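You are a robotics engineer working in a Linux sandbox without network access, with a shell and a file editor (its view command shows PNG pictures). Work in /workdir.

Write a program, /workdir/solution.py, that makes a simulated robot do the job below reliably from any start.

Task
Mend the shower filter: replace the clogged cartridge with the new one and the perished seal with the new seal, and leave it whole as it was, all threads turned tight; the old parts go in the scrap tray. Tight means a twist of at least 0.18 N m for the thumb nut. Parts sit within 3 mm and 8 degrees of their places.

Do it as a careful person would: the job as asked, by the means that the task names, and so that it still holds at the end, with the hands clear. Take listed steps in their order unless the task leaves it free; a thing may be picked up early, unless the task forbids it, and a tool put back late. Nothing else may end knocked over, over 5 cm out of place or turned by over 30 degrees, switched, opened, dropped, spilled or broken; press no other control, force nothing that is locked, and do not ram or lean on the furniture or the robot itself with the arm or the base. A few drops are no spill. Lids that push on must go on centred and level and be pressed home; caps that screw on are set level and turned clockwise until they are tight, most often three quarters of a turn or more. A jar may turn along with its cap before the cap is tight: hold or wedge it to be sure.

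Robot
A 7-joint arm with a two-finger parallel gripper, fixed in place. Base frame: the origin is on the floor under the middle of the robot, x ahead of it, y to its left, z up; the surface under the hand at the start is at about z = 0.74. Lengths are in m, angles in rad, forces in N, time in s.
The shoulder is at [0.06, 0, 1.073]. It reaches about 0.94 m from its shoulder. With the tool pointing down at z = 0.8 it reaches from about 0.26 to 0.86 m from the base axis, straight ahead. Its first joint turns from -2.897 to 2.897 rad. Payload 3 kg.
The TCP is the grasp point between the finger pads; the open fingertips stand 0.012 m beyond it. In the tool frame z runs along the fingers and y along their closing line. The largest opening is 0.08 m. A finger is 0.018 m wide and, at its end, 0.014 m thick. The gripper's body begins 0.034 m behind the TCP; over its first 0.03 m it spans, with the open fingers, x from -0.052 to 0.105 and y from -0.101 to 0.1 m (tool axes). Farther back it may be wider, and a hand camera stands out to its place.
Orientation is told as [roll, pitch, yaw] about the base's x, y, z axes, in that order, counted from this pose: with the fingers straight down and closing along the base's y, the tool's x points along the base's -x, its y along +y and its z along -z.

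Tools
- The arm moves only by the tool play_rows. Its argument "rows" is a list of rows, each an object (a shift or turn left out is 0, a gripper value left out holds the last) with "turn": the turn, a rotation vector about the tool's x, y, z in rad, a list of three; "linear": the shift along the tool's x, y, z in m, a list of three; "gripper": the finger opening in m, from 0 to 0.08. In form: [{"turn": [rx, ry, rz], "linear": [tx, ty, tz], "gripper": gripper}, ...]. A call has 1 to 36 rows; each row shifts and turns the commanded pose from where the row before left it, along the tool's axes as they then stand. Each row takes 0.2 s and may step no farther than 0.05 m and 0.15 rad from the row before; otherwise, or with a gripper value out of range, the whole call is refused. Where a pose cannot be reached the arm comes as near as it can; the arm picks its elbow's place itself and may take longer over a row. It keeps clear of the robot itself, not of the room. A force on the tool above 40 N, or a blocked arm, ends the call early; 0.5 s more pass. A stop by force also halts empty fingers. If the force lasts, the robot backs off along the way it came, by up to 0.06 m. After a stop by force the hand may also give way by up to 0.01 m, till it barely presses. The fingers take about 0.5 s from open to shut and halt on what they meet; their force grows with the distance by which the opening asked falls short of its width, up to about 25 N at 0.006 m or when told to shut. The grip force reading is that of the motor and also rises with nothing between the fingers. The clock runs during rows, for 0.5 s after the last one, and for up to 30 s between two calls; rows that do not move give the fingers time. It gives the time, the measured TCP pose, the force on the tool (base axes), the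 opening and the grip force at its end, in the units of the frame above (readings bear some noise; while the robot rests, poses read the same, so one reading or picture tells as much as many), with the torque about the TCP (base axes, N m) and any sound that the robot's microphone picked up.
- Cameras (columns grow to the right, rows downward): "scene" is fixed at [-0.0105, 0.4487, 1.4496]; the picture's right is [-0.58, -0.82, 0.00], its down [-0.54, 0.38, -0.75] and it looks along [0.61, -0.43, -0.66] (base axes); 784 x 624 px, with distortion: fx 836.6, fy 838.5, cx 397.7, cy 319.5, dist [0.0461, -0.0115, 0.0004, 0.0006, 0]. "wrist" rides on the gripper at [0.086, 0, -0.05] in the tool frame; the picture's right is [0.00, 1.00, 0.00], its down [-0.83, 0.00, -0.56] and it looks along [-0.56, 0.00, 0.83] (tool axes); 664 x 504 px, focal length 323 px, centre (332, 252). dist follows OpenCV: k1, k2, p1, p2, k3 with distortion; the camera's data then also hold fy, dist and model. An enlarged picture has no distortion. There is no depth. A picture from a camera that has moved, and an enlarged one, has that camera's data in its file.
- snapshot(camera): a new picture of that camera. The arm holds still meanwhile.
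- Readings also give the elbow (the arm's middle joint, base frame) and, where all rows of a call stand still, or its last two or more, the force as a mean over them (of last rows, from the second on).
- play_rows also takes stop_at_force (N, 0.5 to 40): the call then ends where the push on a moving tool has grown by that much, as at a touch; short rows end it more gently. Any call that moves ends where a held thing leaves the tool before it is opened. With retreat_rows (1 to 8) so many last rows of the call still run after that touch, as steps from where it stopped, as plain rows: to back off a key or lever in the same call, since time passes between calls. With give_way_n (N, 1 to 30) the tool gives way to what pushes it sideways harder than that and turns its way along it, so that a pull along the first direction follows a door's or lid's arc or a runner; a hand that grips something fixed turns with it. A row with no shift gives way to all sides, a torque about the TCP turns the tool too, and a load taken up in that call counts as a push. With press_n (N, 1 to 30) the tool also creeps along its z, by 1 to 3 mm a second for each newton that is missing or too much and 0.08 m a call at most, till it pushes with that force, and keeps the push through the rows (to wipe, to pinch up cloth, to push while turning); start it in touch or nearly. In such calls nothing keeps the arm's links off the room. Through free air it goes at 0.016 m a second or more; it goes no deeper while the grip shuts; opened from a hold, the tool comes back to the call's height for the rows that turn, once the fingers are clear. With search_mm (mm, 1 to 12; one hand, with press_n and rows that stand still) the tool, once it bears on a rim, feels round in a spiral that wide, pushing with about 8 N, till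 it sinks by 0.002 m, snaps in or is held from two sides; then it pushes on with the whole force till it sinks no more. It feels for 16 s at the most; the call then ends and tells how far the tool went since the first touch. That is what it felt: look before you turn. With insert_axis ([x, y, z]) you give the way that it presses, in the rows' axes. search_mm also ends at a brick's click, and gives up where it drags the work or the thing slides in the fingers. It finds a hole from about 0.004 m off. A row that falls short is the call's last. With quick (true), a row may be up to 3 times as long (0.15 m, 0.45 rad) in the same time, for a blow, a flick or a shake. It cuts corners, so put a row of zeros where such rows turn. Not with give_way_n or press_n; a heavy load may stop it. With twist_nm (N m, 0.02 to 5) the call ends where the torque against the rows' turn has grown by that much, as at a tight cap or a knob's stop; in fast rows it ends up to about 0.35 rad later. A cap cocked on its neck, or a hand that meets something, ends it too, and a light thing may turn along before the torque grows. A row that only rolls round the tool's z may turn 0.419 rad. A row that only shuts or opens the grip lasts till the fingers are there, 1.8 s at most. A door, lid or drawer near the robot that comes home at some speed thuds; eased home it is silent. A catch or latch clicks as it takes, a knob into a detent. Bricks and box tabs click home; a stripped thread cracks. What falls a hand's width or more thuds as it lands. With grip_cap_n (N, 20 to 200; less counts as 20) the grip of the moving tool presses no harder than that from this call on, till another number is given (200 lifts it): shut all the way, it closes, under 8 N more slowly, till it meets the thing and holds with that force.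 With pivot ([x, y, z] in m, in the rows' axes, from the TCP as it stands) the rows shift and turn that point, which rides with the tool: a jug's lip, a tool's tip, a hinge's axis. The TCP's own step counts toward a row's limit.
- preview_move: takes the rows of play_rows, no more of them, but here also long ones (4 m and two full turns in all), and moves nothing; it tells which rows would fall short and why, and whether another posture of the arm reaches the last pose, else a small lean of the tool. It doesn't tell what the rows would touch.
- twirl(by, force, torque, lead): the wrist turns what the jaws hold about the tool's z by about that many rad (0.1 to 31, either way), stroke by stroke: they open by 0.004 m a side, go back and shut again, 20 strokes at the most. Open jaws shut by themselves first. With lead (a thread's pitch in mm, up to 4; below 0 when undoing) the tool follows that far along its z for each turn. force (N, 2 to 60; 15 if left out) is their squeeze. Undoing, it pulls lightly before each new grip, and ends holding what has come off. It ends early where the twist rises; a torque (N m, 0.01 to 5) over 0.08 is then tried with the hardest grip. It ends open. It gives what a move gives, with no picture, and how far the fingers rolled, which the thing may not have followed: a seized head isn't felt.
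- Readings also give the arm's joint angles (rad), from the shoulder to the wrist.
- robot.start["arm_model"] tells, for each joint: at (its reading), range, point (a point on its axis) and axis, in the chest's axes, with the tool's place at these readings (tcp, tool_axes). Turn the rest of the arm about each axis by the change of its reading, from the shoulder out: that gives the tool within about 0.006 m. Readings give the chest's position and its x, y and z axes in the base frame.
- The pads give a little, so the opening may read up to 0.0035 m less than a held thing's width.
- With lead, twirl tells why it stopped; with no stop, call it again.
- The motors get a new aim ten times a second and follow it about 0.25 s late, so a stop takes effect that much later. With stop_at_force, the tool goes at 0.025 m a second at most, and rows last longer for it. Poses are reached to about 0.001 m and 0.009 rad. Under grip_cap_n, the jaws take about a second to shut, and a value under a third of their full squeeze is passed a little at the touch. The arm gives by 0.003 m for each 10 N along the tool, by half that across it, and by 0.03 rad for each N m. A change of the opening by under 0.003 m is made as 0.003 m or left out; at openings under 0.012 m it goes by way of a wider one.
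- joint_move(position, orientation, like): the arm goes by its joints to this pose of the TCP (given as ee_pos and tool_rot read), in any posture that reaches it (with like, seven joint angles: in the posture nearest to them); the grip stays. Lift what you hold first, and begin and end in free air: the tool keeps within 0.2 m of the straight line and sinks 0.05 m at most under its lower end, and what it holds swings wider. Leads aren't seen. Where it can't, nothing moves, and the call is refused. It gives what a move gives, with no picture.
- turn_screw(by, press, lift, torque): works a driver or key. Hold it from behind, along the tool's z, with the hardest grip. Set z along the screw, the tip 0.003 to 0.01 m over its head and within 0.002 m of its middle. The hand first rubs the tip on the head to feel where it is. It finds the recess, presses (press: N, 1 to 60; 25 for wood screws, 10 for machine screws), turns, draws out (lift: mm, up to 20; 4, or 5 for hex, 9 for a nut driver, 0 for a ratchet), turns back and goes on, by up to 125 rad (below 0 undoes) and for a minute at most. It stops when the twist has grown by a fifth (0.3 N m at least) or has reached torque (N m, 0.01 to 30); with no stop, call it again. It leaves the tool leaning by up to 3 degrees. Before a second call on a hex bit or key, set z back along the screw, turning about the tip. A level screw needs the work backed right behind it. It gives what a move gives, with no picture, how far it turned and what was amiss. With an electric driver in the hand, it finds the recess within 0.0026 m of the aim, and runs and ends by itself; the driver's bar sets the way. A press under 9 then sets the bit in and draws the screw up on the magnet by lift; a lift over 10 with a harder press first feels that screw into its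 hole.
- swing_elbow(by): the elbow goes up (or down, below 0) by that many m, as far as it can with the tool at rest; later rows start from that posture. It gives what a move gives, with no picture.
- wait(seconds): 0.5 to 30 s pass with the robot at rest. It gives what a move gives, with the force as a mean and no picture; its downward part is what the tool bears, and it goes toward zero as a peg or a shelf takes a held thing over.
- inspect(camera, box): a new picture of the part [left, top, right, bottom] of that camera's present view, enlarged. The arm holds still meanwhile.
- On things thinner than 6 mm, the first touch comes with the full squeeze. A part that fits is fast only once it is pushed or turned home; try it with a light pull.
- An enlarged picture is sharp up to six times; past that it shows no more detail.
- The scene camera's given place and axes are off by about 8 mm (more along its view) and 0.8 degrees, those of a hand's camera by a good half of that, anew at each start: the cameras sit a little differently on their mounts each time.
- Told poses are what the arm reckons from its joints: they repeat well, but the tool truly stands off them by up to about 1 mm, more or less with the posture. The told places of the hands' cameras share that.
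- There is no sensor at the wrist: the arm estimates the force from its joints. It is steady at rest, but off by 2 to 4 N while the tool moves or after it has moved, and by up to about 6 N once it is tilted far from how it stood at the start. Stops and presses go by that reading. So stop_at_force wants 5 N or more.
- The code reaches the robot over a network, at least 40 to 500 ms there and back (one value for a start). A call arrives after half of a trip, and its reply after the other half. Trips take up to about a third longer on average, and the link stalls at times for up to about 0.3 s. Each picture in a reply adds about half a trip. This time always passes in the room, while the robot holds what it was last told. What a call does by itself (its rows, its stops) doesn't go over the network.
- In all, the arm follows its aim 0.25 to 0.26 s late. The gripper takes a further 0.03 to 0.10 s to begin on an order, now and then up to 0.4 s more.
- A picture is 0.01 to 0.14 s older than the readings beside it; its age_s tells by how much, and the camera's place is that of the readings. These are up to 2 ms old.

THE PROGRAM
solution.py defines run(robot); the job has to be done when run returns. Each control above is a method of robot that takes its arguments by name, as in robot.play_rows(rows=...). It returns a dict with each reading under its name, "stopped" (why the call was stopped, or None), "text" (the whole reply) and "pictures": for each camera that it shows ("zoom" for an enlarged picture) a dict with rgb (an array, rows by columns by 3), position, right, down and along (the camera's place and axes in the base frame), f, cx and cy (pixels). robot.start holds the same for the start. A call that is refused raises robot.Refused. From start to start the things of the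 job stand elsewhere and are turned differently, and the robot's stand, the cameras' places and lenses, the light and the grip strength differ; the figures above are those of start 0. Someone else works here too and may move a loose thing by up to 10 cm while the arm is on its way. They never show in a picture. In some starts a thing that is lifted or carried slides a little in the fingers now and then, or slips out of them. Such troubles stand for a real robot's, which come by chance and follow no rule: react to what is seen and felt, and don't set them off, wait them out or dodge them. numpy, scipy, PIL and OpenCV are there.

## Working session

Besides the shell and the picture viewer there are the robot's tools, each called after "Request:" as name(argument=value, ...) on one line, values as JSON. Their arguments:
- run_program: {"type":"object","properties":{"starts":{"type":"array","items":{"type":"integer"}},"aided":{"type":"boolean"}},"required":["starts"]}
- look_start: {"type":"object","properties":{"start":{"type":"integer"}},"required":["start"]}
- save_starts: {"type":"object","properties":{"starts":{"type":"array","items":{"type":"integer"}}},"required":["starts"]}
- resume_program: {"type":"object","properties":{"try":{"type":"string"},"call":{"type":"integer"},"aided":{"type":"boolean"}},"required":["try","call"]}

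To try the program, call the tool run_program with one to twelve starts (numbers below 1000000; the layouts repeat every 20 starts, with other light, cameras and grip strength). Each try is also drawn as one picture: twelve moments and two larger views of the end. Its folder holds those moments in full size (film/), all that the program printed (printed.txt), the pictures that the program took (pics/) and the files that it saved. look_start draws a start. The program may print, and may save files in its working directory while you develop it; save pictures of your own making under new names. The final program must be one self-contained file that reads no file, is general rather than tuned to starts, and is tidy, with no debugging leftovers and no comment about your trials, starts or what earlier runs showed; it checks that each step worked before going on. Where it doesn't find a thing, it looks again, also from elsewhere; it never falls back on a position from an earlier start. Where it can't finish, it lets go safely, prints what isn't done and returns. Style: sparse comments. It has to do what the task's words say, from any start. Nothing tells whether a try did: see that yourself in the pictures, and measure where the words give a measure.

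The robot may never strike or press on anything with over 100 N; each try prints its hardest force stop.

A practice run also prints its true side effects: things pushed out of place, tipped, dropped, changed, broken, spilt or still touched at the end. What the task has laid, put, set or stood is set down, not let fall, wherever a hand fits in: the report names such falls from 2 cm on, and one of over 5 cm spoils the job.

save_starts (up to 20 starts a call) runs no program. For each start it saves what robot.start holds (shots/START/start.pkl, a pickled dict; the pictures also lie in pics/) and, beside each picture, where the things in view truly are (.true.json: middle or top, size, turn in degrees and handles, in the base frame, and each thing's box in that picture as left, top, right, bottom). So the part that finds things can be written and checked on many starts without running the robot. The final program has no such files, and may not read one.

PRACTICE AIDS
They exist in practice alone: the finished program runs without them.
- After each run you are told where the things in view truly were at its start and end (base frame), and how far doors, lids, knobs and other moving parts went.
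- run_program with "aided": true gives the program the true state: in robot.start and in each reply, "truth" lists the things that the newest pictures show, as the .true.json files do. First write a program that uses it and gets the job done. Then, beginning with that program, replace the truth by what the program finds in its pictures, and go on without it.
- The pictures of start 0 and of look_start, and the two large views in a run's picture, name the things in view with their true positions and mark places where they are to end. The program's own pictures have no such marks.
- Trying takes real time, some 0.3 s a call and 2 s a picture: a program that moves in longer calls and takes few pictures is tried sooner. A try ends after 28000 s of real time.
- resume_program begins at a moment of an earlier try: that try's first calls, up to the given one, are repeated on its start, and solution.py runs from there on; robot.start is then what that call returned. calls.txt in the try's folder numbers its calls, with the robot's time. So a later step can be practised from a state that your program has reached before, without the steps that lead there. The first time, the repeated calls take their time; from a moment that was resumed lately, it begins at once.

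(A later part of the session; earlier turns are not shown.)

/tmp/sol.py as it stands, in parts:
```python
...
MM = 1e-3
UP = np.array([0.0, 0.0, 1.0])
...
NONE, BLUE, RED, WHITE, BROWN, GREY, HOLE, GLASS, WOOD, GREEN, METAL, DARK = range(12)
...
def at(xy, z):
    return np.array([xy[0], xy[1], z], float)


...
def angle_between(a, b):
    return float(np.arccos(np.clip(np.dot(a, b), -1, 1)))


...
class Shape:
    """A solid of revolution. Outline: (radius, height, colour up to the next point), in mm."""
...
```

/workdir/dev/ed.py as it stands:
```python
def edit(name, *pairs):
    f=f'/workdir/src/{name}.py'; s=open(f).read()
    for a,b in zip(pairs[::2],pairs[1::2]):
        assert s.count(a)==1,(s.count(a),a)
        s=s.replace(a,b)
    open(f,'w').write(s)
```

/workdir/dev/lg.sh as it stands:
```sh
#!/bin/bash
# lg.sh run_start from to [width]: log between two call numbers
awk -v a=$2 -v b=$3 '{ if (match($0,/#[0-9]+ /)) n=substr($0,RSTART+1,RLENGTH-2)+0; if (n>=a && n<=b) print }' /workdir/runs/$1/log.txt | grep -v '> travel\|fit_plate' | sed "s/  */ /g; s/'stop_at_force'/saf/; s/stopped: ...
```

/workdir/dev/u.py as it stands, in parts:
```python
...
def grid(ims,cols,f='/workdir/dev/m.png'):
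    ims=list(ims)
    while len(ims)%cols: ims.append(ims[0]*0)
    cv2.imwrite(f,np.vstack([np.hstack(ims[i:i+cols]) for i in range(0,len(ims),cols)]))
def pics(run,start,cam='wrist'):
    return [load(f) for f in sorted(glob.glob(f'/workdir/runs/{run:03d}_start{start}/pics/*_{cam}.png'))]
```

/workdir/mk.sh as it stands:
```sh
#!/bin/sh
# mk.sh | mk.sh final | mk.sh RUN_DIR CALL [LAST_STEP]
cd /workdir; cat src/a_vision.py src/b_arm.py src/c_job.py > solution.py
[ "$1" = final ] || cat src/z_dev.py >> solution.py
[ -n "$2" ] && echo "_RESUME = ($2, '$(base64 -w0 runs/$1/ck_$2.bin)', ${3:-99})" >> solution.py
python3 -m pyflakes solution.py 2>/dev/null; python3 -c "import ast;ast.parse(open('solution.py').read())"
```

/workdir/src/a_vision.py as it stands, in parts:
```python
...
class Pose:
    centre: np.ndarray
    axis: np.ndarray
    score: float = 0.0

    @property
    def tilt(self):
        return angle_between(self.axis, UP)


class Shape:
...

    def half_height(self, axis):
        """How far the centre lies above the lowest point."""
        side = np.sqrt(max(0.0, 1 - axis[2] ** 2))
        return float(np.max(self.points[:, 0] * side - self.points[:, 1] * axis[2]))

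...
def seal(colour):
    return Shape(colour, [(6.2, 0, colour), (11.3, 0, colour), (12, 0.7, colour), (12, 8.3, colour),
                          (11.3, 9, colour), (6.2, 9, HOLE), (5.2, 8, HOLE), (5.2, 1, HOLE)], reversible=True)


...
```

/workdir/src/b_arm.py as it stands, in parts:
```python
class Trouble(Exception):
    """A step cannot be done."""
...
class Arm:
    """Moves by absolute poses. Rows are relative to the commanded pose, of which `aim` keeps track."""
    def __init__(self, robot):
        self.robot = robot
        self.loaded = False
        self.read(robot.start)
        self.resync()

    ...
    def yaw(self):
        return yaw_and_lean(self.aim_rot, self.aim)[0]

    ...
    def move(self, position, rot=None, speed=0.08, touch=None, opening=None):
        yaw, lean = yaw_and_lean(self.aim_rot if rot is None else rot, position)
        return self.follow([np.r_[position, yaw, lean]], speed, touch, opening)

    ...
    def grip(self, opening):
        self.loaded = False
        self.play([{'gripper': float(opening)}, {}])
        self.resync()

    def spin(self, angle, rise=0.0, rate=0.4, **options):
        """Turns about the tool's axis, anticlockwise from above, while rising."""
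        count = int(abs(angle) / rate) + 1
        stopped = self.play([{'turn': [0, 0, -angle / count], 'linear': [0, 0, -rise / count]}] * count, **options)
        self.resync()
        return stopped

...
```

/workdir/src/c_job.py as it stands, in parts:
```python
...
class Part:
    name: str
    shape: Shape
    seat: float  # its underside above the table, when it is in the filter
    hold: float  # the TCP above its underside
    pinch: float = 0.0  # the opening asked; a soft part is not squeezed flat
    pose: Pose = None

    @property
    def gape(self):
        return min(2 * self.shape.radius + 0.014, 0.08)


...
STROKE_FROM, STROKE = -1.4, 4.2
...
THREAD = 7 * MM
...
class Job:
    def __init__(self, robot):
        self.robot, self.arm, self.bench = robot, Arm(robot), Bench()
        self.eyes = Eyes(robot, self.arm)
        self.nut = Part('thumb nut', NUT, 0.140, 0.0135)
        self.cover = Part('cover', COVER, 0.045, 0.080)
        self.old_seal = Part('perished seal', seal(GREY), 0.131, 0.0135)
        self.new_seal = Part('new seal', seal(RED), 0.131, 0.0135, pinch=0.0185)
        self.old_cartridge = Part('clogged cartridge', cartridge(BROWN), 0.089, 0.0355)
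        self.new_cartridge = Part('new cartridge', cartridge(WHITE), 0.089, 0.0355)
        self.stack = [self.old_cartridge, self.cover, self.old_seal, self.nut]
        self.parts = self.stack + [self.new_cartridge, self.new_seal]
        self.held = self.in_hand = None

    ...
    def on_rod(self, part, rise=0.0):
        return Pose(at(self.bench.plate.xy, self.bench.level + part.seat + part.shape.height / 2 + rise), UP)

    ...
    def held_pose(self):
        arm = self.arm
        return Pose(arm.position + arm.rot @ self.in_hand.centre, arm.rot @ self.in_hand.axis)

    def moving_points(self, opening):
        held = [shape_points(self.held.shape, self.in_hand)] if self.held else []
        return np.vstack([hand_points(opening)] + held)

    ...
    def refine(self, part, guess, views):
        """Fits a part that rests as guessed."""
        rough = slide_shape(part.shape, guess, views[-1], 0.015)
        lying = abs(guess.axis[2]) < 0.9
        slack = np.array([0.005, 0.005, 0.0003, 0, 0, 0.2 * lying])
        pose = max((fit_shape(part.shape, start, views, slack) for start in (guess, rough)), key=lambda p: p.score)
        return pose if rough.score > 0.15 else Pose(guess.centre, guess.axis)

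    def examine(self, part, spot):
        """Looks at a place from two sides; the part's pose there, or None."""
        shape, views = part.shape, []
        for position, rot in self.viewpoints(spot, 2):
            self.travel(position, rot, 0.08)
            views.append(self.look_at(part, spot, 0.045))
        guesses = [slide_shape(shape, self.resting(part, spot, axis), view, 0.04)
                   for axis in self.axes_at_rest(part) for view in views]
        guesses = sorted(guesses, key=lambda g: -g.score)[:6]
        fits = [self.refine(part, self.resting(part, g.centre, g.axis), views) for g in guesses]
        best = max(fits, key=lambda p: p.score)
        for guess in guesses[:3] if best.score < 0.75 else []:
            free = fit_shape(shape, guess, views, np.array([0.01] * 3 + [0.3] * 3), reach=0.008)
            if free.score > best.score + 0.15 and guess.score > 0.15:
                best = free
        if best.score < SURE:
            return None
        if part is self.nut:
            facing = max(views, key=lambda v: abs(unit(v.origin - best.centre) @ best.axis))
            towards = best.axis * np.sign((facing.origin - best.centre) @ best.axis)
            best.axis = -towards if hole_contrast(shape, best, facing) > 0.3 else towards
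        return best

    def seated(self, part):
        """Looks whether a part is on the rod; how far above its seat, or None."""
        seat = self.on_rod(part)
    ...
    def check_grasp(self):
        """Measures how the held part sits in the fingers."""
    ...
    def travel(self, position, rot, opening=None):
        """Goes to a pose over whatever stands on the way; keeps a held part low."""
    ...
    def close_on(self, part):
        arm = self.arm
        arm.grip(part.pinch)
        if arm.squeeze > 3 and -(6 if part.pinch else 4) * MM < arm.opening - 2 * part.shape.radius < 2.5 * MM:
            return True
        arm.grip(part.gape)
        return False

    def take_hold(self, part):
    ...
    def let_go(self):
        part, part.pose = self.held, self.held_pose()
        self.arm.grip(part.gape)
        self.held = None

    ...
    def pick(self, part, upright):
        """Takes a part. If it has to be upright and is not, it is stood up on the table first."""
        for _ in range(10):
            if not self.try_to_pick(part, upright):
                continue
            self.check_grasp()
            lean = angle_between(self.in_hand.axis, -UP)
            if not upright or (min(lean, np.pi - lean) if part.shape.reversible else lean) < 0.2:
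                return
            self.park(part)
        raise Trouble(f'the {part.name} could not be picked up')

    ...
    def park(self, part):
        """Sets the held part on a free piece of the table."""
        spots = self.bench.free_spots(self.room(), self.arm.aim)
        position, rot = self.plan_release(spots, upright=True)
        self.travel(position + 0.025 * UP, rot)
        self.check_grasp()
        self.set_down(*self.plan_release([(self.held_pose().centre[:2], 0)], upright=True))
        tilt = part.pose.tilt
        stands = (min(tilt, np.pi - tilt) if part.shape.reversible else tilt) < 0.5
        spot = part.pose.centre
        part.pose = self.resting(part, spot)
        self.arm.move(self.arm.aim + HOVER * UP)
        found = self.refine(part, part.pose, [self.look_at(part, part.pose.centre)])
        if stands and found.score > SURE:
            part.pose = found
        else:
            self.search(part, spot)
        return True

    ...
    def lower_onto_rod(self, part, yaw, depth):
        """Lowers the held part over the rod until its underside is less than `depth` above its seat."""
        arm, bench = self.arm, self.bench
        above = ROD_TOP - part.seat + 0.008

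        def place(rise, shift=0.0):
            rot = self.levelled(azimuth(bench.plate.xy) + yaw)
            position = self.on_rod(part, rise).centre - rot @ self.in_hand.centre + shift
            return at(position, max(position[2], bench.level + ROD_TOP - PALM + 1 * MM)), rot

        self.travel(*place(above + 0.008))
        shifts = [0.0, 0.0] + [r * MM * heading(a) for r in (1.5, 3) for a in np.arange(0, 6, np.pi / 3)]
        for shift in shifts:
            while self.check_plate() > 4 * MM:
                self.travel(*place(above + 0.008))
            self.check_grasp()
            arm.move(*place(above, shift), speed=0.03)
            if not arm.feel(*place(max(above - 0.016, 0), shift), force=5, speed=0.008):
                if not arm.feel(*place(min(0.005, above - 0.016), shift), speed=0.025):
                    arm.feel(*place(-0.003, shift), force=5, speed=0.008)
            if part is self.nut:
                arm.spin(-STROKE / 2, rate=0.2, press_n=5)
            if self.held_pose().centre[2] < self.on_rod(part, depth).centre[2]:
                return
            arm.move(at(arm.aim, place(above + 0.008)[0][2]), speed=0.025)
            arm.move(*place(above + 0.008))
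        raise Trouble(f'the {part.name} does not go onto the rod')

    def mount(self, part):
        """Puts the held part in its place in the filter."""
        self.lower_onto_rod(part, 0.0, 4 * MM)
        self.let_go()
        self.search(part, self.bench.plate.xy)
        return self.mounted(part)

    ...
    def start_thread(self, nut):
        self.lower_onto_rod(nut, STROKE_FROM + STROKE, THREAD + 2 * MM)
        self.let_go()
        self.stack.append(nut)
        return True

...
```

Request:
resume_program(try="014_start3", call=215, aided=true)

```text
start 3: the program ran to its end; ended at 372 s after 15 calls; force stops 0; side effects: wf seal is still touched; picture: runs/015_start3/film.png
truly, at the start (base frame, m): filter head middle [0.661, 0.08, 0.817], turned -84.0 degrees; carbon block middle [0.661, 0.08, 0.811], turned -84.0 degrees; new cartridge middle [0.731, -0.086, 0.762], turned -91.0 degrees; filter cover middle [0.661, 0.08, 0.828], turned -84.0 degrees; new seal middle [0.73, -0.156, 0.748], turned -91.0 degrees; thumb nut middle [0.661, 0.08, 0.89], turned -84.0 degrees; clogged cartridge middle [0.661, 0.08, 0.847], turned -84.0 degrees; perished seal middle [0.661, 0.08, 0.875], turned -84.0 degrees; scrap top [0.71, 0.322, 0.744], turned -116.0 degrees; scrap tray middle [0.71, 0.322, 0.754], turned -116.0 degrees
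truly, at the end (base frame, m): filter head middle [0.666, 0.079, 0.817], turned -80.0 degrees; carbon block middle [0.666, 0.08, 0.811], turned -80.0 degrees; new cartridge middle [0.666, 0.08, 0.847], turned -77.0 degrees; filter cover middle [0.665, 0.08, 0.828], turned -64.0 degrees; new seal middle [0.667, 0.079, 0.894], turned -16.0 degrees; thumb nut middle [0.515, 0.075, 0.75], turned -5.0 degrees; clogged cartridge middle [0.728, 0.356, 0.762], turned -61.0 degrees; perished seal middle [0.706, 0.314, 0.748], turned -86.0 degrees; scrap top [0.71, 0.322, 0.744], turned -116.0 degrees; filter tray middle [0.731, -0.116, 0.745], turned -91.0 degrees; scrap tray middle [0.71, 0.322, 0.754], turned -116.0 degrees; filter leaflet middle [1.089, 0.146, 0.873], turned -90.0 degrees
hover [0.6667, 0.0797, 0.912] [-0.8, 0.7, 1.8] 0.0198 10.7 False [([0.667, 0.079, 0.902], 0)]
0.907 [0.6666, 0.0795, 0.9072] [-1.3, 1.3, 1.4] 0.0198 10.9 False [([0.667, 0.079, 0.898], 0)]
0.906 [0.6665, 0.0797, 0.9063] [-1.7, 1.3, 2.1] 0.0198 11.0 False [([0.667, 0.079, 0.897], 0)]
0.905 [0.6664, 0.0797, 0.9063] [-2.1, 1.1, 3.9] 0.0198 9.9 False [([0.666, 0.079, 0.897], 0)]
0.904 [0.6664, 0.0797, 0.9063] [-2.9, 0.9, 5.9] 0.0198 10.5 False [([0.666, 0.079, 0.897], 0)]
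0.903 [0.6664, 0.0798, 0.9062] [-3.5, 1.0, 7.7] 0.0198 10.5 False [([0.666, 0.079, 0.897], 0)]
0.901 [0.6665, 0.0798, 0.9036] [-2.1, 0.6, 6.3] 0.0205 13.5 False [([0.667, 0.079, 0.894], 0)]
```

```bash
cd /workdir; cat > src/t.py <<'EOF'


def run(robot):
    arm = Arm(robot)
    def show(tag):
        r = robot.inspect(camera='wrist', box=[232, 270, 432, 422])
        print(tag, arm.reply['ee_pos'], arm.reply['force'], arm.opening, arm.squeeze, bool(arm.reply['stopped']), [(t['centre'], t['tilt']) for t in r['truth'] if t['name'] in ('new seal',)])
    P = lambda z, dx=0, dy=0: np.array([0.6665 + dx, 0.0797 + dy, z])
    arm.move(P(0.912), speed=0.02)
    for ask, dx, dy in ((None, 0, 0), (0.0205, 0, 0), (0.0205, 0.0012, 0.001), (0.0195, -0.001, -0.0012)):
        if ask:
            arm.grip(ask); print('ask', ask, arm.opening, arm.squeeze)
            arm.move(P(0.912), speed=0.02); show(' up')
            arm.move(P(0.912, dx, dy), speed=0.02)
        for z in (0.900, 0.888, 0.882):
            arm.move(P(z, dx, dy), speed=0.008, touch=12 if z > 0.885 else 6); show(z)
        arm.grip(0.036); arm.move(P(0.888)); arm.move(P(0.885), speed=0.02)
EOF
cat src/a_vision.py src/b_arm.py src/t.py | sed 's/self.read(robot.start)/self.read(robot.wait(seconds=0.5))/' > solution.py
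```

```text
(no output)
```

Request:
resume_program(try="014_start3", call=215, aided=true)

```text
start 3: the program ran to its end; ended at 417 s after 50 calls; force stops 0; side effects: none; picture: runs/016_start3/film.png
truly, at the start (base frame, m): filter head middle [0.661, 0.08, 0.817], turned -84.0 degrees; carbon block middle [0.661, 0.08, 0.811], turned -84.0 degrees; new cartridge middle [0.731, -0.086, 0.762], turned -91.0 degrees; filter cover middle [0.661, 0.08, 0.828], turned -84.0 degrees; new seal middle [0.73, -0.156, 0.748], turned -91.0 degrees; thumb nut middle [0.661, 0.08, 0.89], turned -84.0 degrees; clogged cartridge middle [0.661, 0.08, 0.847], turned -84.0 degrees; perished seal middle [0.661, 0.08, 0.875], turned -84.0 degrees; scrap top [0.71, 0.322, 0.744], turned -116.0 degrees; scrap tray middle [0.71, 0.322, 0.754], turned -116.0 degrees
truly, at the end (base frame, m): filter head middle [0.666, 0.079, 0.817], turned -80.0 degrees; carbon block middle [0.666, 0.08, 0.811], turned -80.0 degrees; new cartridge middle [0.666, 0.08, 0.847], turned -77.0 degrees; filter cover middle [0.665, 0.08, 0.828], turned -64.0 degrees; new seal middle [0.676, 0.08, 0.882], turned -89.0 degrees; thumb nut middle [0.515, 0.075, 0.75], turned -5.0 degrees; clogged cartridge middle [0.728, 0.356, 0.762], turned -61.0 degrees; perished seal middle [0.706, 0.314, 0.748], turned -86.0 degrees; scrap top [0.71, 0.322, 0.744], turned -116.0 degrees; filter tray middle [0.731, -0.116, 0.745], turned -91.0 degrees; scrap tray middle [0.71, 0.322, 0.754], turned -116.0 degrees; filter leaflet middle [1.089, 0.146, 0.873], turned -90.0 degrees
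0.9 [0.6666, 0.0797, 0.9065] [-1.5, 2.3, 1.6] 0.0198 10.8 True [([0.667, 0.079, 0.897], 1)]
0.888 [0.6666, 0.0797, 0.9063] [-1.5, 2.4, 1.7] 0.0198 11.0 True [([0.667, 0.079, 0.897], 1)]
0.882 [0.6666, 0.0798, 0.9063] [-1.2, 2.4, 1.3] 0.0198 11.2 True [([0.667, 0.079, 0.897], 1)]
ask 0.0205 0.0208 0.1
 up [0.667, 0.0803, 0.912] [-2.9, 1.4, 0.5] 0.0208 0.1 False [([0.668, 0.08, 0.922], 0)]
0.9 [0.6668, 0.079, 0.9] [-1.8, 0.1, 3.1] 0.0208 0.1 False [([0.668, 0.079, 0.91], 0)]
0.888 [0.6667, 0.0796, 0.8876] [-2.5, 0.8, 3.1] 0.0208 0.0 False [([0.667, 0.079, 0.898], 0)]
0.882 [0.667, 0.0796, 0.8839] [-4.0, 0.4, 6.8] 0.0208 0.1 False [([0.667, 0.079, 0.897], 6)]
ask 0.0205 0.0208 0.0
 up [0.6671, 0.0794, 0.9121] [-3.1, 0.1, -0.5] 0.0208 0.1 False [([0.668, 0.079, 0.922], 0)]
0.9 [0.6676, 0.0809, 0.9001] [-1.8, 0.3, 1.3] 0.0208 0.0 False [([0.668, 0.081, 0.91], 0)]
0.888 [0.6674, 0.0812, 0.8877] [-1.3, -0.4, 2.1] 0.0208 0.0 False [([0.669, 0.081, 0.898], 5)]
0.882 [0.668, 0.081, 0.8837] [-2.9, -1.1, 3.7] 0.0208 0.0 False [([0.67, 0.08, 0.895], 29)]
ask 0.0195 0.0191 0.6
 up [0.667, 0.0797, 0.9127] [-1.5, 1.9, 0.1] 0.0191 1.1 False [([0.67, 0.08, 0.924], 44)]
0.9 [0.6658, 0.0785, 0.8997] [-1.2, -0.7, 2.0] 0.0191 1.4 False [([0.669, 0.078, 0.911], 44)]
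0.888 [0.6656, 0.0785, 0.8877] [-2.0, 0.6, 2.7] 0.0191 0.3 False [([0.67, 0.078, 0.9], 44)]
0.882 [0.6659, 0.0786, 0.8836] [-3.5, 1.9, 6.3] 0.0191 0.3 False [([0.672, 0.079, 0.896], 58)]
```

```bash
cd /workdir/dev; python3 -c "
from u import *
a=pics(15,3,'zoom'); b=pics(16,3,'zoom'); print(len(a),len(b))
ims=[cv2.resize(p['rgb'][...,::-1],(498,378)) for p in (a[1],a[-2],a[-1],b[1],b[4],b[6])]
grid(ims,3)"; cat ../runs/016_start3/calls.txt | sed -n '1,14p' | tr '\n' ';'
```

```text
8 16
1 1.2 s play_rows;2 2.8 s play_rows;3 2.9 s snapshot;4 5.1 s play_rows;5 5.2 s snapshot;6 8.3 s play_rows;7 8.3 s snapshot;8 15.2 s play_rows;9 15.3 s snapshot;10 18.9 s play_rows;11 19.0 s snapshot;12 22.5 s play_rows;13 22.6 s snapshot;14 26.0 s play_rows;
```

View /workdir/dev/m.png

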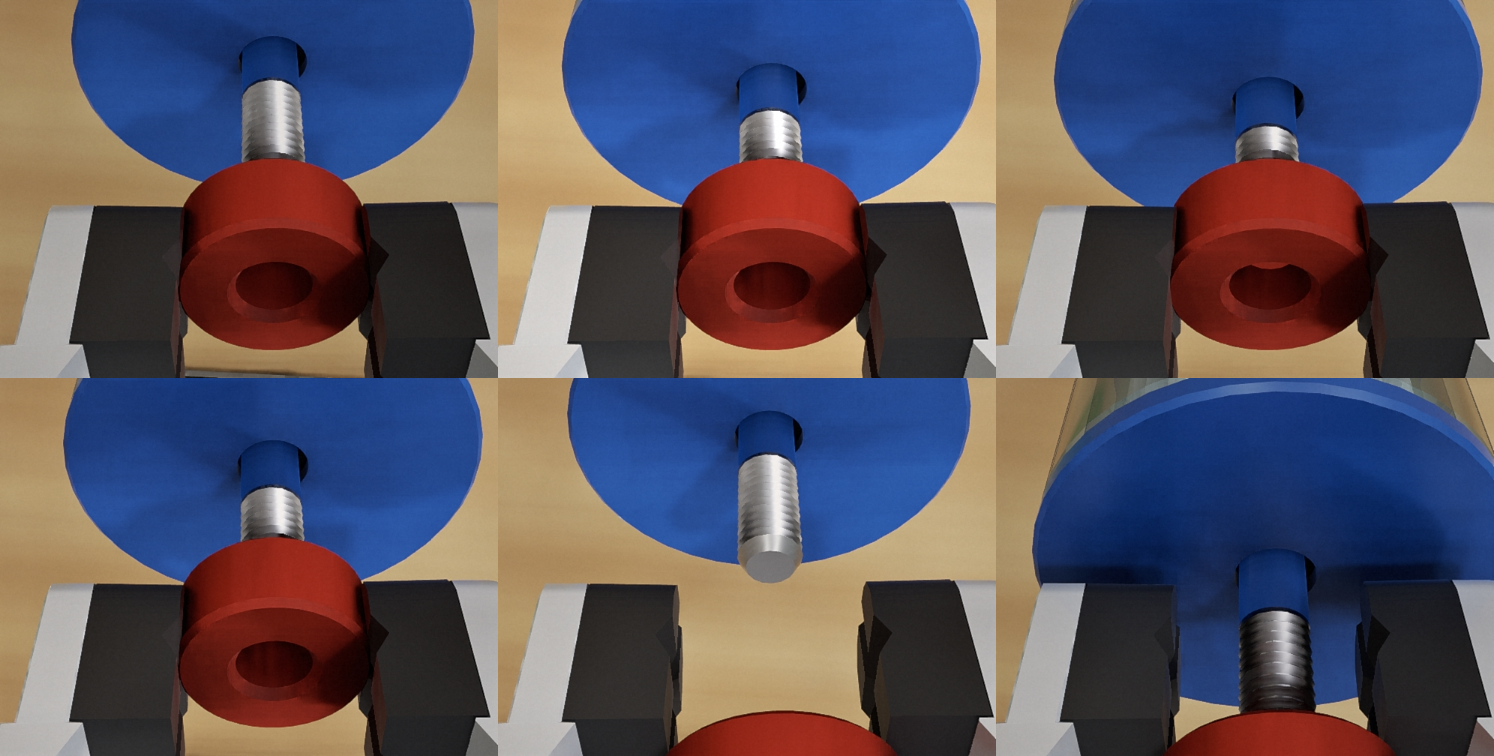

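```bash
cd /workdir; rm src/t.py; cd dev; python3 - <<'EOF'
from ed import edit
edit('a_vision',
"""    return Shape(colour, [(6.2, 0, colour), (11.3, 0, colour), (12, 0.7, colour), (12, 8.3, colour),
                          (11.3, 9, colour), (6.2, 9, HOLE), (5.2, 8, HOLE), (5.2, 1, HOLE)], reversible=True)""",
"""    return Shape(colour, [(5.5, 0, colour), (11.3, 0, colour), (12, 0.7, colour), (12, 8.3, colour),
                          (11.3, 9, colour), (5.5, 9, HOLE), (4.5, 8, HOLE), (4.5, 1, HOLE)], reversible=True)""")
edit('c_job',
"""    pinch: float = 0.0  # the opening asked; a soft part is not squeezed flat
""","""    soft: bool = False
""",
"pinch=0.0185","soft=True",
"""        arm.grip(part.pinch)
        if arm.squeeze > 3 and -(6 if part.pinch else 4) * MM < arm.opening - 2 * part.shape.radius < 2.5 * MM:
            return True
        arm.grip(part.gape)
        return False
""","""        width = 2 * part.shape.radius
        asked = width - 4 * MM if part.soft else 0
        for _ in range(6 if part.soft else 1):
            arm.grip(asked)
            squeeze, fits = arm.squeeze, -5 * MM < arm.opening - width < 2.5 * MM
            # A rubber ring is held lightly, so that its hole stays round.
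            if fits and 4 < squeeze < (8 if part.soft else np.inf):
                return True
            arm.grip(part.gape)
            asked += 0.1 * MM * np.clip(squeeze - 6, -3, 5)
        return False
""",
"""        \"\"\"Lowers the held part over the rod until its underside is less than `depth` above its seat.\"\"\"
""","""        \"\"\"Lowers the held part over the rod; tells whether it came to less than `depth` above its seat.\"\"\"
""",
"""        self.travel(*place(above + 0.008))
        shifts""","""        def home():
            return self.held_pose().centre[2] < self.on_rod(part, depth).centre[2]

        self.travel(*place(above + 0.008))
        shifts""",
"""            self.check_grasp()
            arm.move(*place(above, shift), speed=0.03)
""","""            self.check_grasp()
            if self.slant() > 0.15:
                break
            arm.move(*place(above, shift), speed=0.03)
""",
"""            if part is self.nut:
                arm.spin(-STROKE / 2, rate=0.2, press_n=5)
            if self.held_pose().centre[2] < self.on_rod(part, depth).centre[2]:
                return
            arm.move(at(arm.aim, place(above + 0.008)[0][2]), speed=0.025)
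            arm.move(*place(above + 0.008))
        raise Trouble(f'the {part.name} does not go onto the rod')
""","""            if part is self.nut or not home():
                arm.spin(-1.5, rate=0.1, press_n=9 if part.soft else 5)
            if home():
                return True
            arm.move(at(arm.aim, place(above + 0.008)[0][2]), speed=0.025)
            arm.move(*place(above + 0.008))
        self.park(part)
        return False
""",
"""        self.lower_onto_rod(part, 0.0, 4 * MM)
        self.let_go()
""","""        if not self.lower_onto_rod(part, 0.3, 4 * MM):
            return False
        self.let_go()
""",
"""        self.lower_onto_rod(nut, STROKE_FROM + STROKE, THREAD + 2 * MM)
""","""        if not self.lower_onto_rod(nut, STROKE_FROM + STROKE, THREAD + 2 * MM):
            return False
""",
"""            lean = angle_between(self.in_hand.axis, -UP)
            if not upright or (min(lean, np.pi - lean) if part.shape.reversible else lean) < 0.2:
""","""            if not upright or self.slant() < 0.15:
""",
"""    def moving_points(""","""    def slant(self):
        \"\"\"The angle between the held part and the fingers.\"\"\"
        return self.held.shape.tilt(-self.in_hand.axis)

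    def moving_points(""",
"""        tilt = part.pose.tilt
        stands = (min(tilt, np.pi - tilt) if part.shape.reversible else tilt) < 0.5
        spot = part.pose.centre
""","""        stands, spot = part.shape.tilt(part.pose.axis) < 0.5, part.pose.centre
""")
edit('a_vision',"""    score: float = 0.0

    @property
    def tilt(self):
        return angle_between(self.axis, UP)
""","""    score: float = 0.0
""",
"""    def half_height(self""","""    def tilt(self, axis):
        return float(np.arccos(np.clip(abs(axis[2]) if self.reversible else axis[2], -1, 1)))

    def half_height(self""")
EOF
../mk.sh 014_start3 203
```

```text
(no output)
```

Request:
resume_program(try="014_start3", call=203, aided=true)

```text
start 3: the program ran to its end; ended at 1868 s after 860 calls; force stops 0; side effects: none; picture: runs/017_start3/film.png
truly, at the start (base frame, m): filter head middle [0.661, 0.08, 0.817], turned -84.0 degrees; carbon block middle [0.661, 0.08, 0.811], turned -84.0 degrees; new cartridge middle [0.731, -0.086, 0.762], turned -91.0 degrees; filter cover middle [0.661, 0.08, 0.828], turned -84.0 degrees; new seal middle [0.73, -0.156, 0.748], turned -91.0 degrees; thumb nut middle [0.661, 0.08, 0.89], turned -84.0 degrees; clogged cartridge middle [0.661, 0.08, 0.847], turned -84.0 degrees; perished seal middle [0.661, 0.08, 0.875], turned -84.0 degrees; scrap top [0.71, 0.322, 0.744], turned -116.0 degrees; scrap tray middle [0.71, 0.322, 0.754], turned -116.0 degrees
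truly, at the end (base frame, m): filter head middle [0.665, 0.082, 0.817], turned -79.0 degrees; carbon block middle [0.665, 0.083, 0.811], turned -80.0 degrees; new cartridge middle [0.665, 0.083, 0.847], turned -77.0 degrees; filter cover middle [0.665, 0.083, 0.828], turned -65.0 degrees; new seal middle [0.514, 0.239, 0.751], turned 92.0 degrees; thumb nut middle [0.515, 0.075, 0.75], turned -5.0 degrees; clogged cartridge middle [0.728, 0.356, 0.762], turned -61.0 degrees; perished seal middle [0.706, 0.314, 0.748], turned -86.0 degrees; scrap top [0.71, 0.322, 0.744], turned -116.0 degrees; filter tray middle [0.731, -0.116, 0.745], turned -91.0 degrees; scrap tray middle [0.71, 0.322, 0.754], turned -116.0 degrees
py", line 1486, in wrapped
    r = fn(*a, **k)
  File "solution.py", line 1316, in bring
    self.recover(part)
    ~~~~~~~~~~~~^^^^^^
  File "solution.py", line 1486, in wrapped
    r = fn(*a, **k)
  File "solution.py", line 1325, in recover
    self.search(part, spot)
    ~~~~~~~~~~~^^^^^^^^^^^^
  File "solution.py", line 1486, in wrapped
    r = fn(*a, **k)
  File "solution.py", line 1024, in search
    part.pose = self.examine(part, guess.centre)
                ~~~~~~~~~~~~^^^^^^^^^^^^^^^^^^^^
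  File "solution.py", line 1486, in wrapped
    r = fn(*a, **k)
  File "solution.py", line 984, in examine
    best = max(fits, key=lambda p: p.score)
ValueError: max() iterable argument is empty
```

```bash
cd /workdir; dev/lg.sh 017_start3 212 246 175 | grep -v 'inspect\|snapshot' | head -52; grep -c Dropped runs/017_start3/log.txt
```

```text
 #212 2r t=353.4 p=[0.7314,-0.1549,0.7573] r=[0.002,0.0,-1.215] F=[-2.0,0.8,1.9] Tz=-0.12 o=0.0211 g=4.9
 #213 6r t=355.1 p=[0.731,-0.155,0.7773] r=[0.002,0.0,-1.215] F=[-2.1,0.9,1.3] Tz=-0.06 o=0.0211 g=5.0
 < try_to_pick = True 
 < check_grasp() = None in_hand P([-0.0004 0.0016 0.0076] ax[-0.01 0. -1. ] s0.95) world P([ 0.7326 -0.1548 0.7697] ax[ 0. -0.01 1. ] s0.00) TRUE [0.731,-0.156,0.769] yaw-91.0
 > mount(new seal)
 > lower_onto_rod(new seal,0.3000,0.0040)
 #215 27r t=361.4 p=[0.6662,0.0795,0.9219] r=[-0.005,0.002,0.422] F=[-1.7,-0.3,1.0] Tz=-0.09 o=0.0211 g=5.3
 < check_plate() = 0.0001 R([0.6664 0.0805] 100.3) TRUE [0.666,0.079,0.817] yaw-80.0 tilt0 [0.74,0.894] @216
 < check_grasp() = None in_hand P([-0.0004 0.0003 0.0074] ax[-0.03 0. -1. ] s0.87) world P([0.6664 0.0799 0.9145] ax[0.03 0.02 1. ] s0.00) TRUE [0.667,0.079,0.913] yaw2.0 tilt
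 #218 3r t=362.9 p=[0.6655,0.0796,0.9142] r=[-0.003,0.002,0.422] F=[-1.5,0.7,2.6] Tz=0.05 o=0.0211 g=5.0
 #219 10r {saf: 5} t=365.4 p=[0.6661,0.0798,0.903] r=[-0.003,0.002,0.422] F=[-1.2,1.1,3.8] Tz=-0.09 o=0.0211 g=5.0 stopped in row 9: the force on the tool changed by as much a
 #220 2r t=366.4 p=[0.6661,0.0798,0.903] r=[-0.003,0.002,0.422] F=[-1.0,1.0,0.8] Tz=-0.1 o=0.0211 g=5.2
 #221 4r {saf: 5} t=367.8 p=[0.6662,0.0798,0.9029] r=[-0.003,0.002,0.422] F=[-1.6,0.8,2.9] Tz=-0.1 o=0.0218 g=7.6 stopped in row 4: the force on the tool changed by as much as
 #222 16r {'press_n': 9} t=371.6 p=[0.6662,0.0795,0.8986] r=[0.006,0.003,-1.081] F=[-3.3,0.6,8.6] Tz=-0.07 o=0.0218 g=12.0
 #223 8r t=373.8 p=[0.6663,0.0799,0.9201] r=[0.003,0.004,-1.078] F=[-1.2,1.0,0.4] Tz=-0.11 o=0.0218 g=12.2
 #224 18r t=378.0 p=[0.6662,0.0802,0.9227] r=[-0.005,0.004,0.418] F=[-3.5,-0.1,1.7] Tz=-0.06 o=0.0218 g=12.5
 < check_plate() = 0.0004 R([0.6663 0.0801] 100.4) TRUE [0.666,0.079,0.817] yaw-80.0 tilt0 [0.74,0.894] @225
 < check_grasp() = None in_hand P([-0.0004 -0.0004 0.0075] ax[-0.02 0. -1. ] s1.00) world P([0.6667 0.08 0.9152] ax[0.02 0.02 1. ] s0.00) TRUE [0.667,0.08,0.914] yaw2.0 tilt1 
 #227 3r t=379.6 p=[0.6659,0.0805,0.9147] r=[-0.005,0.004,0.416] F=[-1.5,0.0,1.7] Tz=-0.13 o=0.0218 g=12.3
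 #228 11r {saf: 5} t=382.4 p=[0.6659,0.0803,0.903] r=[-0.005,0.004,0.416] F=[-0.8,1.5,1.5] Tz=-0.1 o=0.0218 g=12.3 stopped in row 11: the force on the tool changed by as much 
 #229 2r t=383.4 p=[0.6659,0.0803,0.903] r=[-0.005,0.004,0.416] F=[-1.1,1.7,-1.1] Tz=-0.1 o=0.0218 g=12.5
 #230 4r {saf: 5} t=384.7 p=[0.6659,0.0802,0.903] r=[0.0,-0.002,0.424] F=[-1.5,0.9,1.4] Tz=-0.16 o=0.0218 g=12.1 stopped in row 4: the force on the tool changed by as much as 
 #231 16r {'press_n': 9} t=388.5 p=[0.666,0.0806,0.8984] r=[0.004,0.002,-1.079] F=[-4.2,0.6,7.7] Tz=-0.09 o=0.0218 g=12.1
 #232 8r t=390.7 p=[0.6657,0.0805,0.9191] r=[0.002,0.002,-1.077] F=[-3.9,0.8,-0.5] Tz=-0.19 o=0.0218 g=12.1
 #233 18r t=394.9 p=[0.6656,0.0802,0.9221] r=[-0.002,0.004,0.42] F=[-1.9,-0.1,0.4] Tz=0.01 o=0.0218 g=12.3
 < check_plate() = 0.0000 R([0.6663 0.0801] 100.4) TRUE [0.666,0.079,0.817] yaw-80.0 tilt0 [0.74,0.894] @234
 < check_grasp() = None in_hand P([-0.0004 -0.0006 0.0074] ax[-0.02 0. -1. ] s1.00) world P([0.6662 0.0798 0.9147] ax[0.02 0.02 1. ] s0.00) TRUE [0.666,0.08,0.913] yaw2.0 tilt
 #236 3r t=396.4 p=[0.6673,0.0809,0.914] r=[0.005,-0.002,0.419] F=[-1.2,-0.6,1.6] Tz=0.1 o=0.0218 g=12.5
 #237 10r {saf: 5} t=398.5 p=[0.6668,0.0804,0.9063] r=[0.005,-0.002,0.419] F=[-1.3,-0.5,1.6] Tz=0.02 o=0.0218 g=12.3 stopped in row 8: the force on the tool changed by as much
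 #238 2r t=399.6 p=[0.667,0.0806,0.9072] r=[0.003,-0.002,0.419] F=[-1.5,-0.2,1.6] Tz=-0.02 o=0.0218 g=12.5
 #239 6r {saf: 5} t=401.1 p=[0.667,0.0806,0.9063] r=[0.005,-0.002,0.419] F=[-0.8,0.2,1.6] Tz=0.06 o=0.0218 g=12.0 stopped in row 4: the force on the tool changed by as much as
 #240 16r {'press_n': 9} t=404.9 p=[0.6662,0.0798,0.9021] r=[0.004,-0.002,-1.077] F=[-7.9,0.5,8.3] Tz=-0.07 o=0.0218 g=12.0
 #241 8r t=407.1 p=[0.6675,0.0806,0.9202] r=[0.003,-0.002,-1.075] F=[-1.7,0.6,1.0] Tz=-0.01 o=0.0218 g=12.0
 #242 18r t=411.2 p=[0.6655,0.08,0.9209] r=[0.0,0.0,0.412] F=[-2.1,-0.1,2.4] Tz=-0.04 o=0.0218 g=12.1
 < check_plate() = 0.0000 R([0.6663 0.0801] 100.4) TRUE [0.666,0.079,0.817] yaw-80.0 tilt0 [0.74,0.894] @243
 < check_grasp() = None in_hand P([-0.0004 -0.0002 0.0075] ax[-0.03 0. -1. ] s1.00) world P([0.6659 0.08 0.9134] ax[0.02 0.01 1. ] s0.00) TRUE [0.666,0.079,0.912] yaw1.0 tilt1
 #245 3r t=412.7 p=[0.6661,0.0812,0.9135] r=[0.0,0.0,0.412] F=[-2.0,1.6,3.0] Tz=-0.07 o=0.0218 g=12.4
 #246 10r {saf: 5} t=414.9 p=[0.666,0.081,0.9057] r=[0.0,0.0,0.421] F=[-1.7,1.0,4.0] Tz=-0.05 o=0.0218 g=12.2 stopped in row 8: the force on the tool changed by as much as was
9
```

```bash
cd /workdir; cat > dev/hl.sh <<'EOF'
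#!/bin/bash
# high-level log: hl.sh run from to [width]
/workdir/dev/lg.sh $1 $2 $3 400 | grep -v 'inspect\|snapshot\|check_plate\|around_nut\|> try_to\|> pick\|> lift_off\|> seated\|> set_down\|< refine(.*s0.00),\[v[0-9]*,v' | awk '!/^ *#/ || /left the tool|thud|40 N|reach|blocked/' | sed 's/ ax\[/ [/g; s/world P([^)]*)//; s/ s0.00)/)/g; s/< check_grasp() = None/grasp/; s/yaw[-0-9.]* //; s/\[0\.[0-9]*,[01]\.[0-9]*\] @/@/' | cut -c1-${4:-170}
EOF
chmod +x dev/hl.sh; dev/hl.sh 017_start3 247 1100 | grep -v '^ grasp\|^ !' | awk 'NR<=34'; echo ...;  dev/hl.sh 017_start3 1030 1100 200 | grep -v '^ *File\|^ *r = \|~~' | tail -22 | head -18
```

```text
 > park(new seal)
 #348 23r t=601.5 p=[0.5649,-0.0123,0.8297] r=[0.007,-0.066,0.045] F=[-0.7,0.0,1.7] Tz=0.0 o=0.0191 g=0.1 stopped in row 16: the held thing left the tool; the commanded p
 > recover(new seal)
 > search(new seal,[ 0.5659 -0.0122 0.8208])
 < candidates(new seal,v352) = [P([0.5683 0.0379 0.745 ] [0. 0. 1.] s0.87)] TRUE [0.567,0.037,0.744] tilt0 @352
 > examine(new seal,[0.5683 0.0379 0.745 ])
 < examine = P([0.568 0.0377 0.7451] [0. 0. 1.] s0.78) TRUE [0.567,0.037,0.744] tilt0 @356
 < search = None P([0.568 0.0377 0.7451] [0. 0. 1.] s0.78) TRUE [0.567,0.037,0.744] tilt0 @356
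 < plan_grasp(new seal,True) = [[0.568 0.0377 0.7541],rot[0.27 0. 0. ],0.0310] 
 < refine(new seal,P([0.568 0.0377 0.7451] [0. 0. 1.] s0.78),[v359]) = P([0.5679 0.0374 0.7452] [0. 0. 1.] s1.00) TRUE [0.567,0.037,0.744] tilt0 @359
 < refine(new seal,P([0.5679 0.0374 0.7452] [0. 0. 1.] s1.00),[v362]) = P([0.5681 0.0375 0.7454] [0. 0. 1.] s1.00) TRUE [0.567,0.037,0.744] tilt0 @362
 < try_to_pick = True 
 > mount(new seal)
 > lower_onto_rod(new seal,0.3000,0.0040)
 > park(new seal)
 < refine(new seal,P([ 0.5314 -0.0444 0.745 ] [0. 0. 1.]),[v462]) = P([ 0.5313 -0.0444 0.7452] [0. 0. 1.] s1.00) TRUE [0.53,-0.045,0.744] tilt0 @462
 < park = True 
 < lower_onto_rod = False 
 < mount = False 
 < plan_grasp(new seal,True) = [[ 0.5313 -0.0444 0.7542],rot[-0.08 0. 0. ],0.0380] 
 < refine(new seal,P([ 0.5313 -0.0444 0.7452] [0. 0. 1.] s1.00),[v464]) = P([ 0.5313 -0.0444 0.7452] [0. 0. 1.] s1.00) TRUE [0.53,-0.045,0.744] tilt0 @464
 < refine(new seal,P([ 0.5313 -0.0444 0.7452] [0. 0. 1.] s1.00),[v467]) = P([ 0.5315 -0.0442 0.7454] [0. 0. 1.] s1.00) TRUE [0.53,-0.045,0.744] tilt0 @467
 < try_to_pick = True 
 > mount(new seal)
 > lower_onto_rod(new seal,0.3000,0.0040)
 > park(new seal)
 < refine(new seal,P([ 0.5305 -0.0453 0.745 ] [0. 0. 1.]),[v610]) = P([ 0.5301 -0.0448 0.7452] [0. 0. 1.] s1.00) TRUE [0.529,-0.045,0.744] tilt0 @610
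 < park = True 
 < lower_onto_rod = False 
 < mount = False 
 < plan_grasp(new seal,True) = [[ 0.5301 -0.0448 0.7542],rot[-0.08 0. 0. ],0.0380] 
 < refine(new seal,P([ 0.5301 -0.0448 0.7452] [0. 0. 1.] s1.00),[v612]) = P([ 0.5302 -0.0449 0.7454] [0. 0. 1.] s1.00) TRUE [0.529,-0.045,0.744] tilt0 @612
 < refine(new seal,P([ 0.5302 -0.0449 0.7454] [0. 0. 1.] s1.00),[v615]) = P([ 0.5301 -0.0445 0.7453] [0. 0. 1.] s1.00) TRUE [0.529,-0.045,0.744] tilt0 @615
 < try_to_pick = True 
...
 if deliver(part):
 if not self.lower_onto_rod(part,0.3,4 * MM):
 self.travel(*place(above + 0.008))
 if arm.follow(np.vstack([path,end]),0.07 if self.held else 0.16,opening=opening):
 if self.play(rows[first:first + 36],**({saf: touch} if touch else {})):
 raise Dropped()
<run_path>.Dropped

During handling of the above exception,another exception occurred:

Traceback (most recent call last):
```

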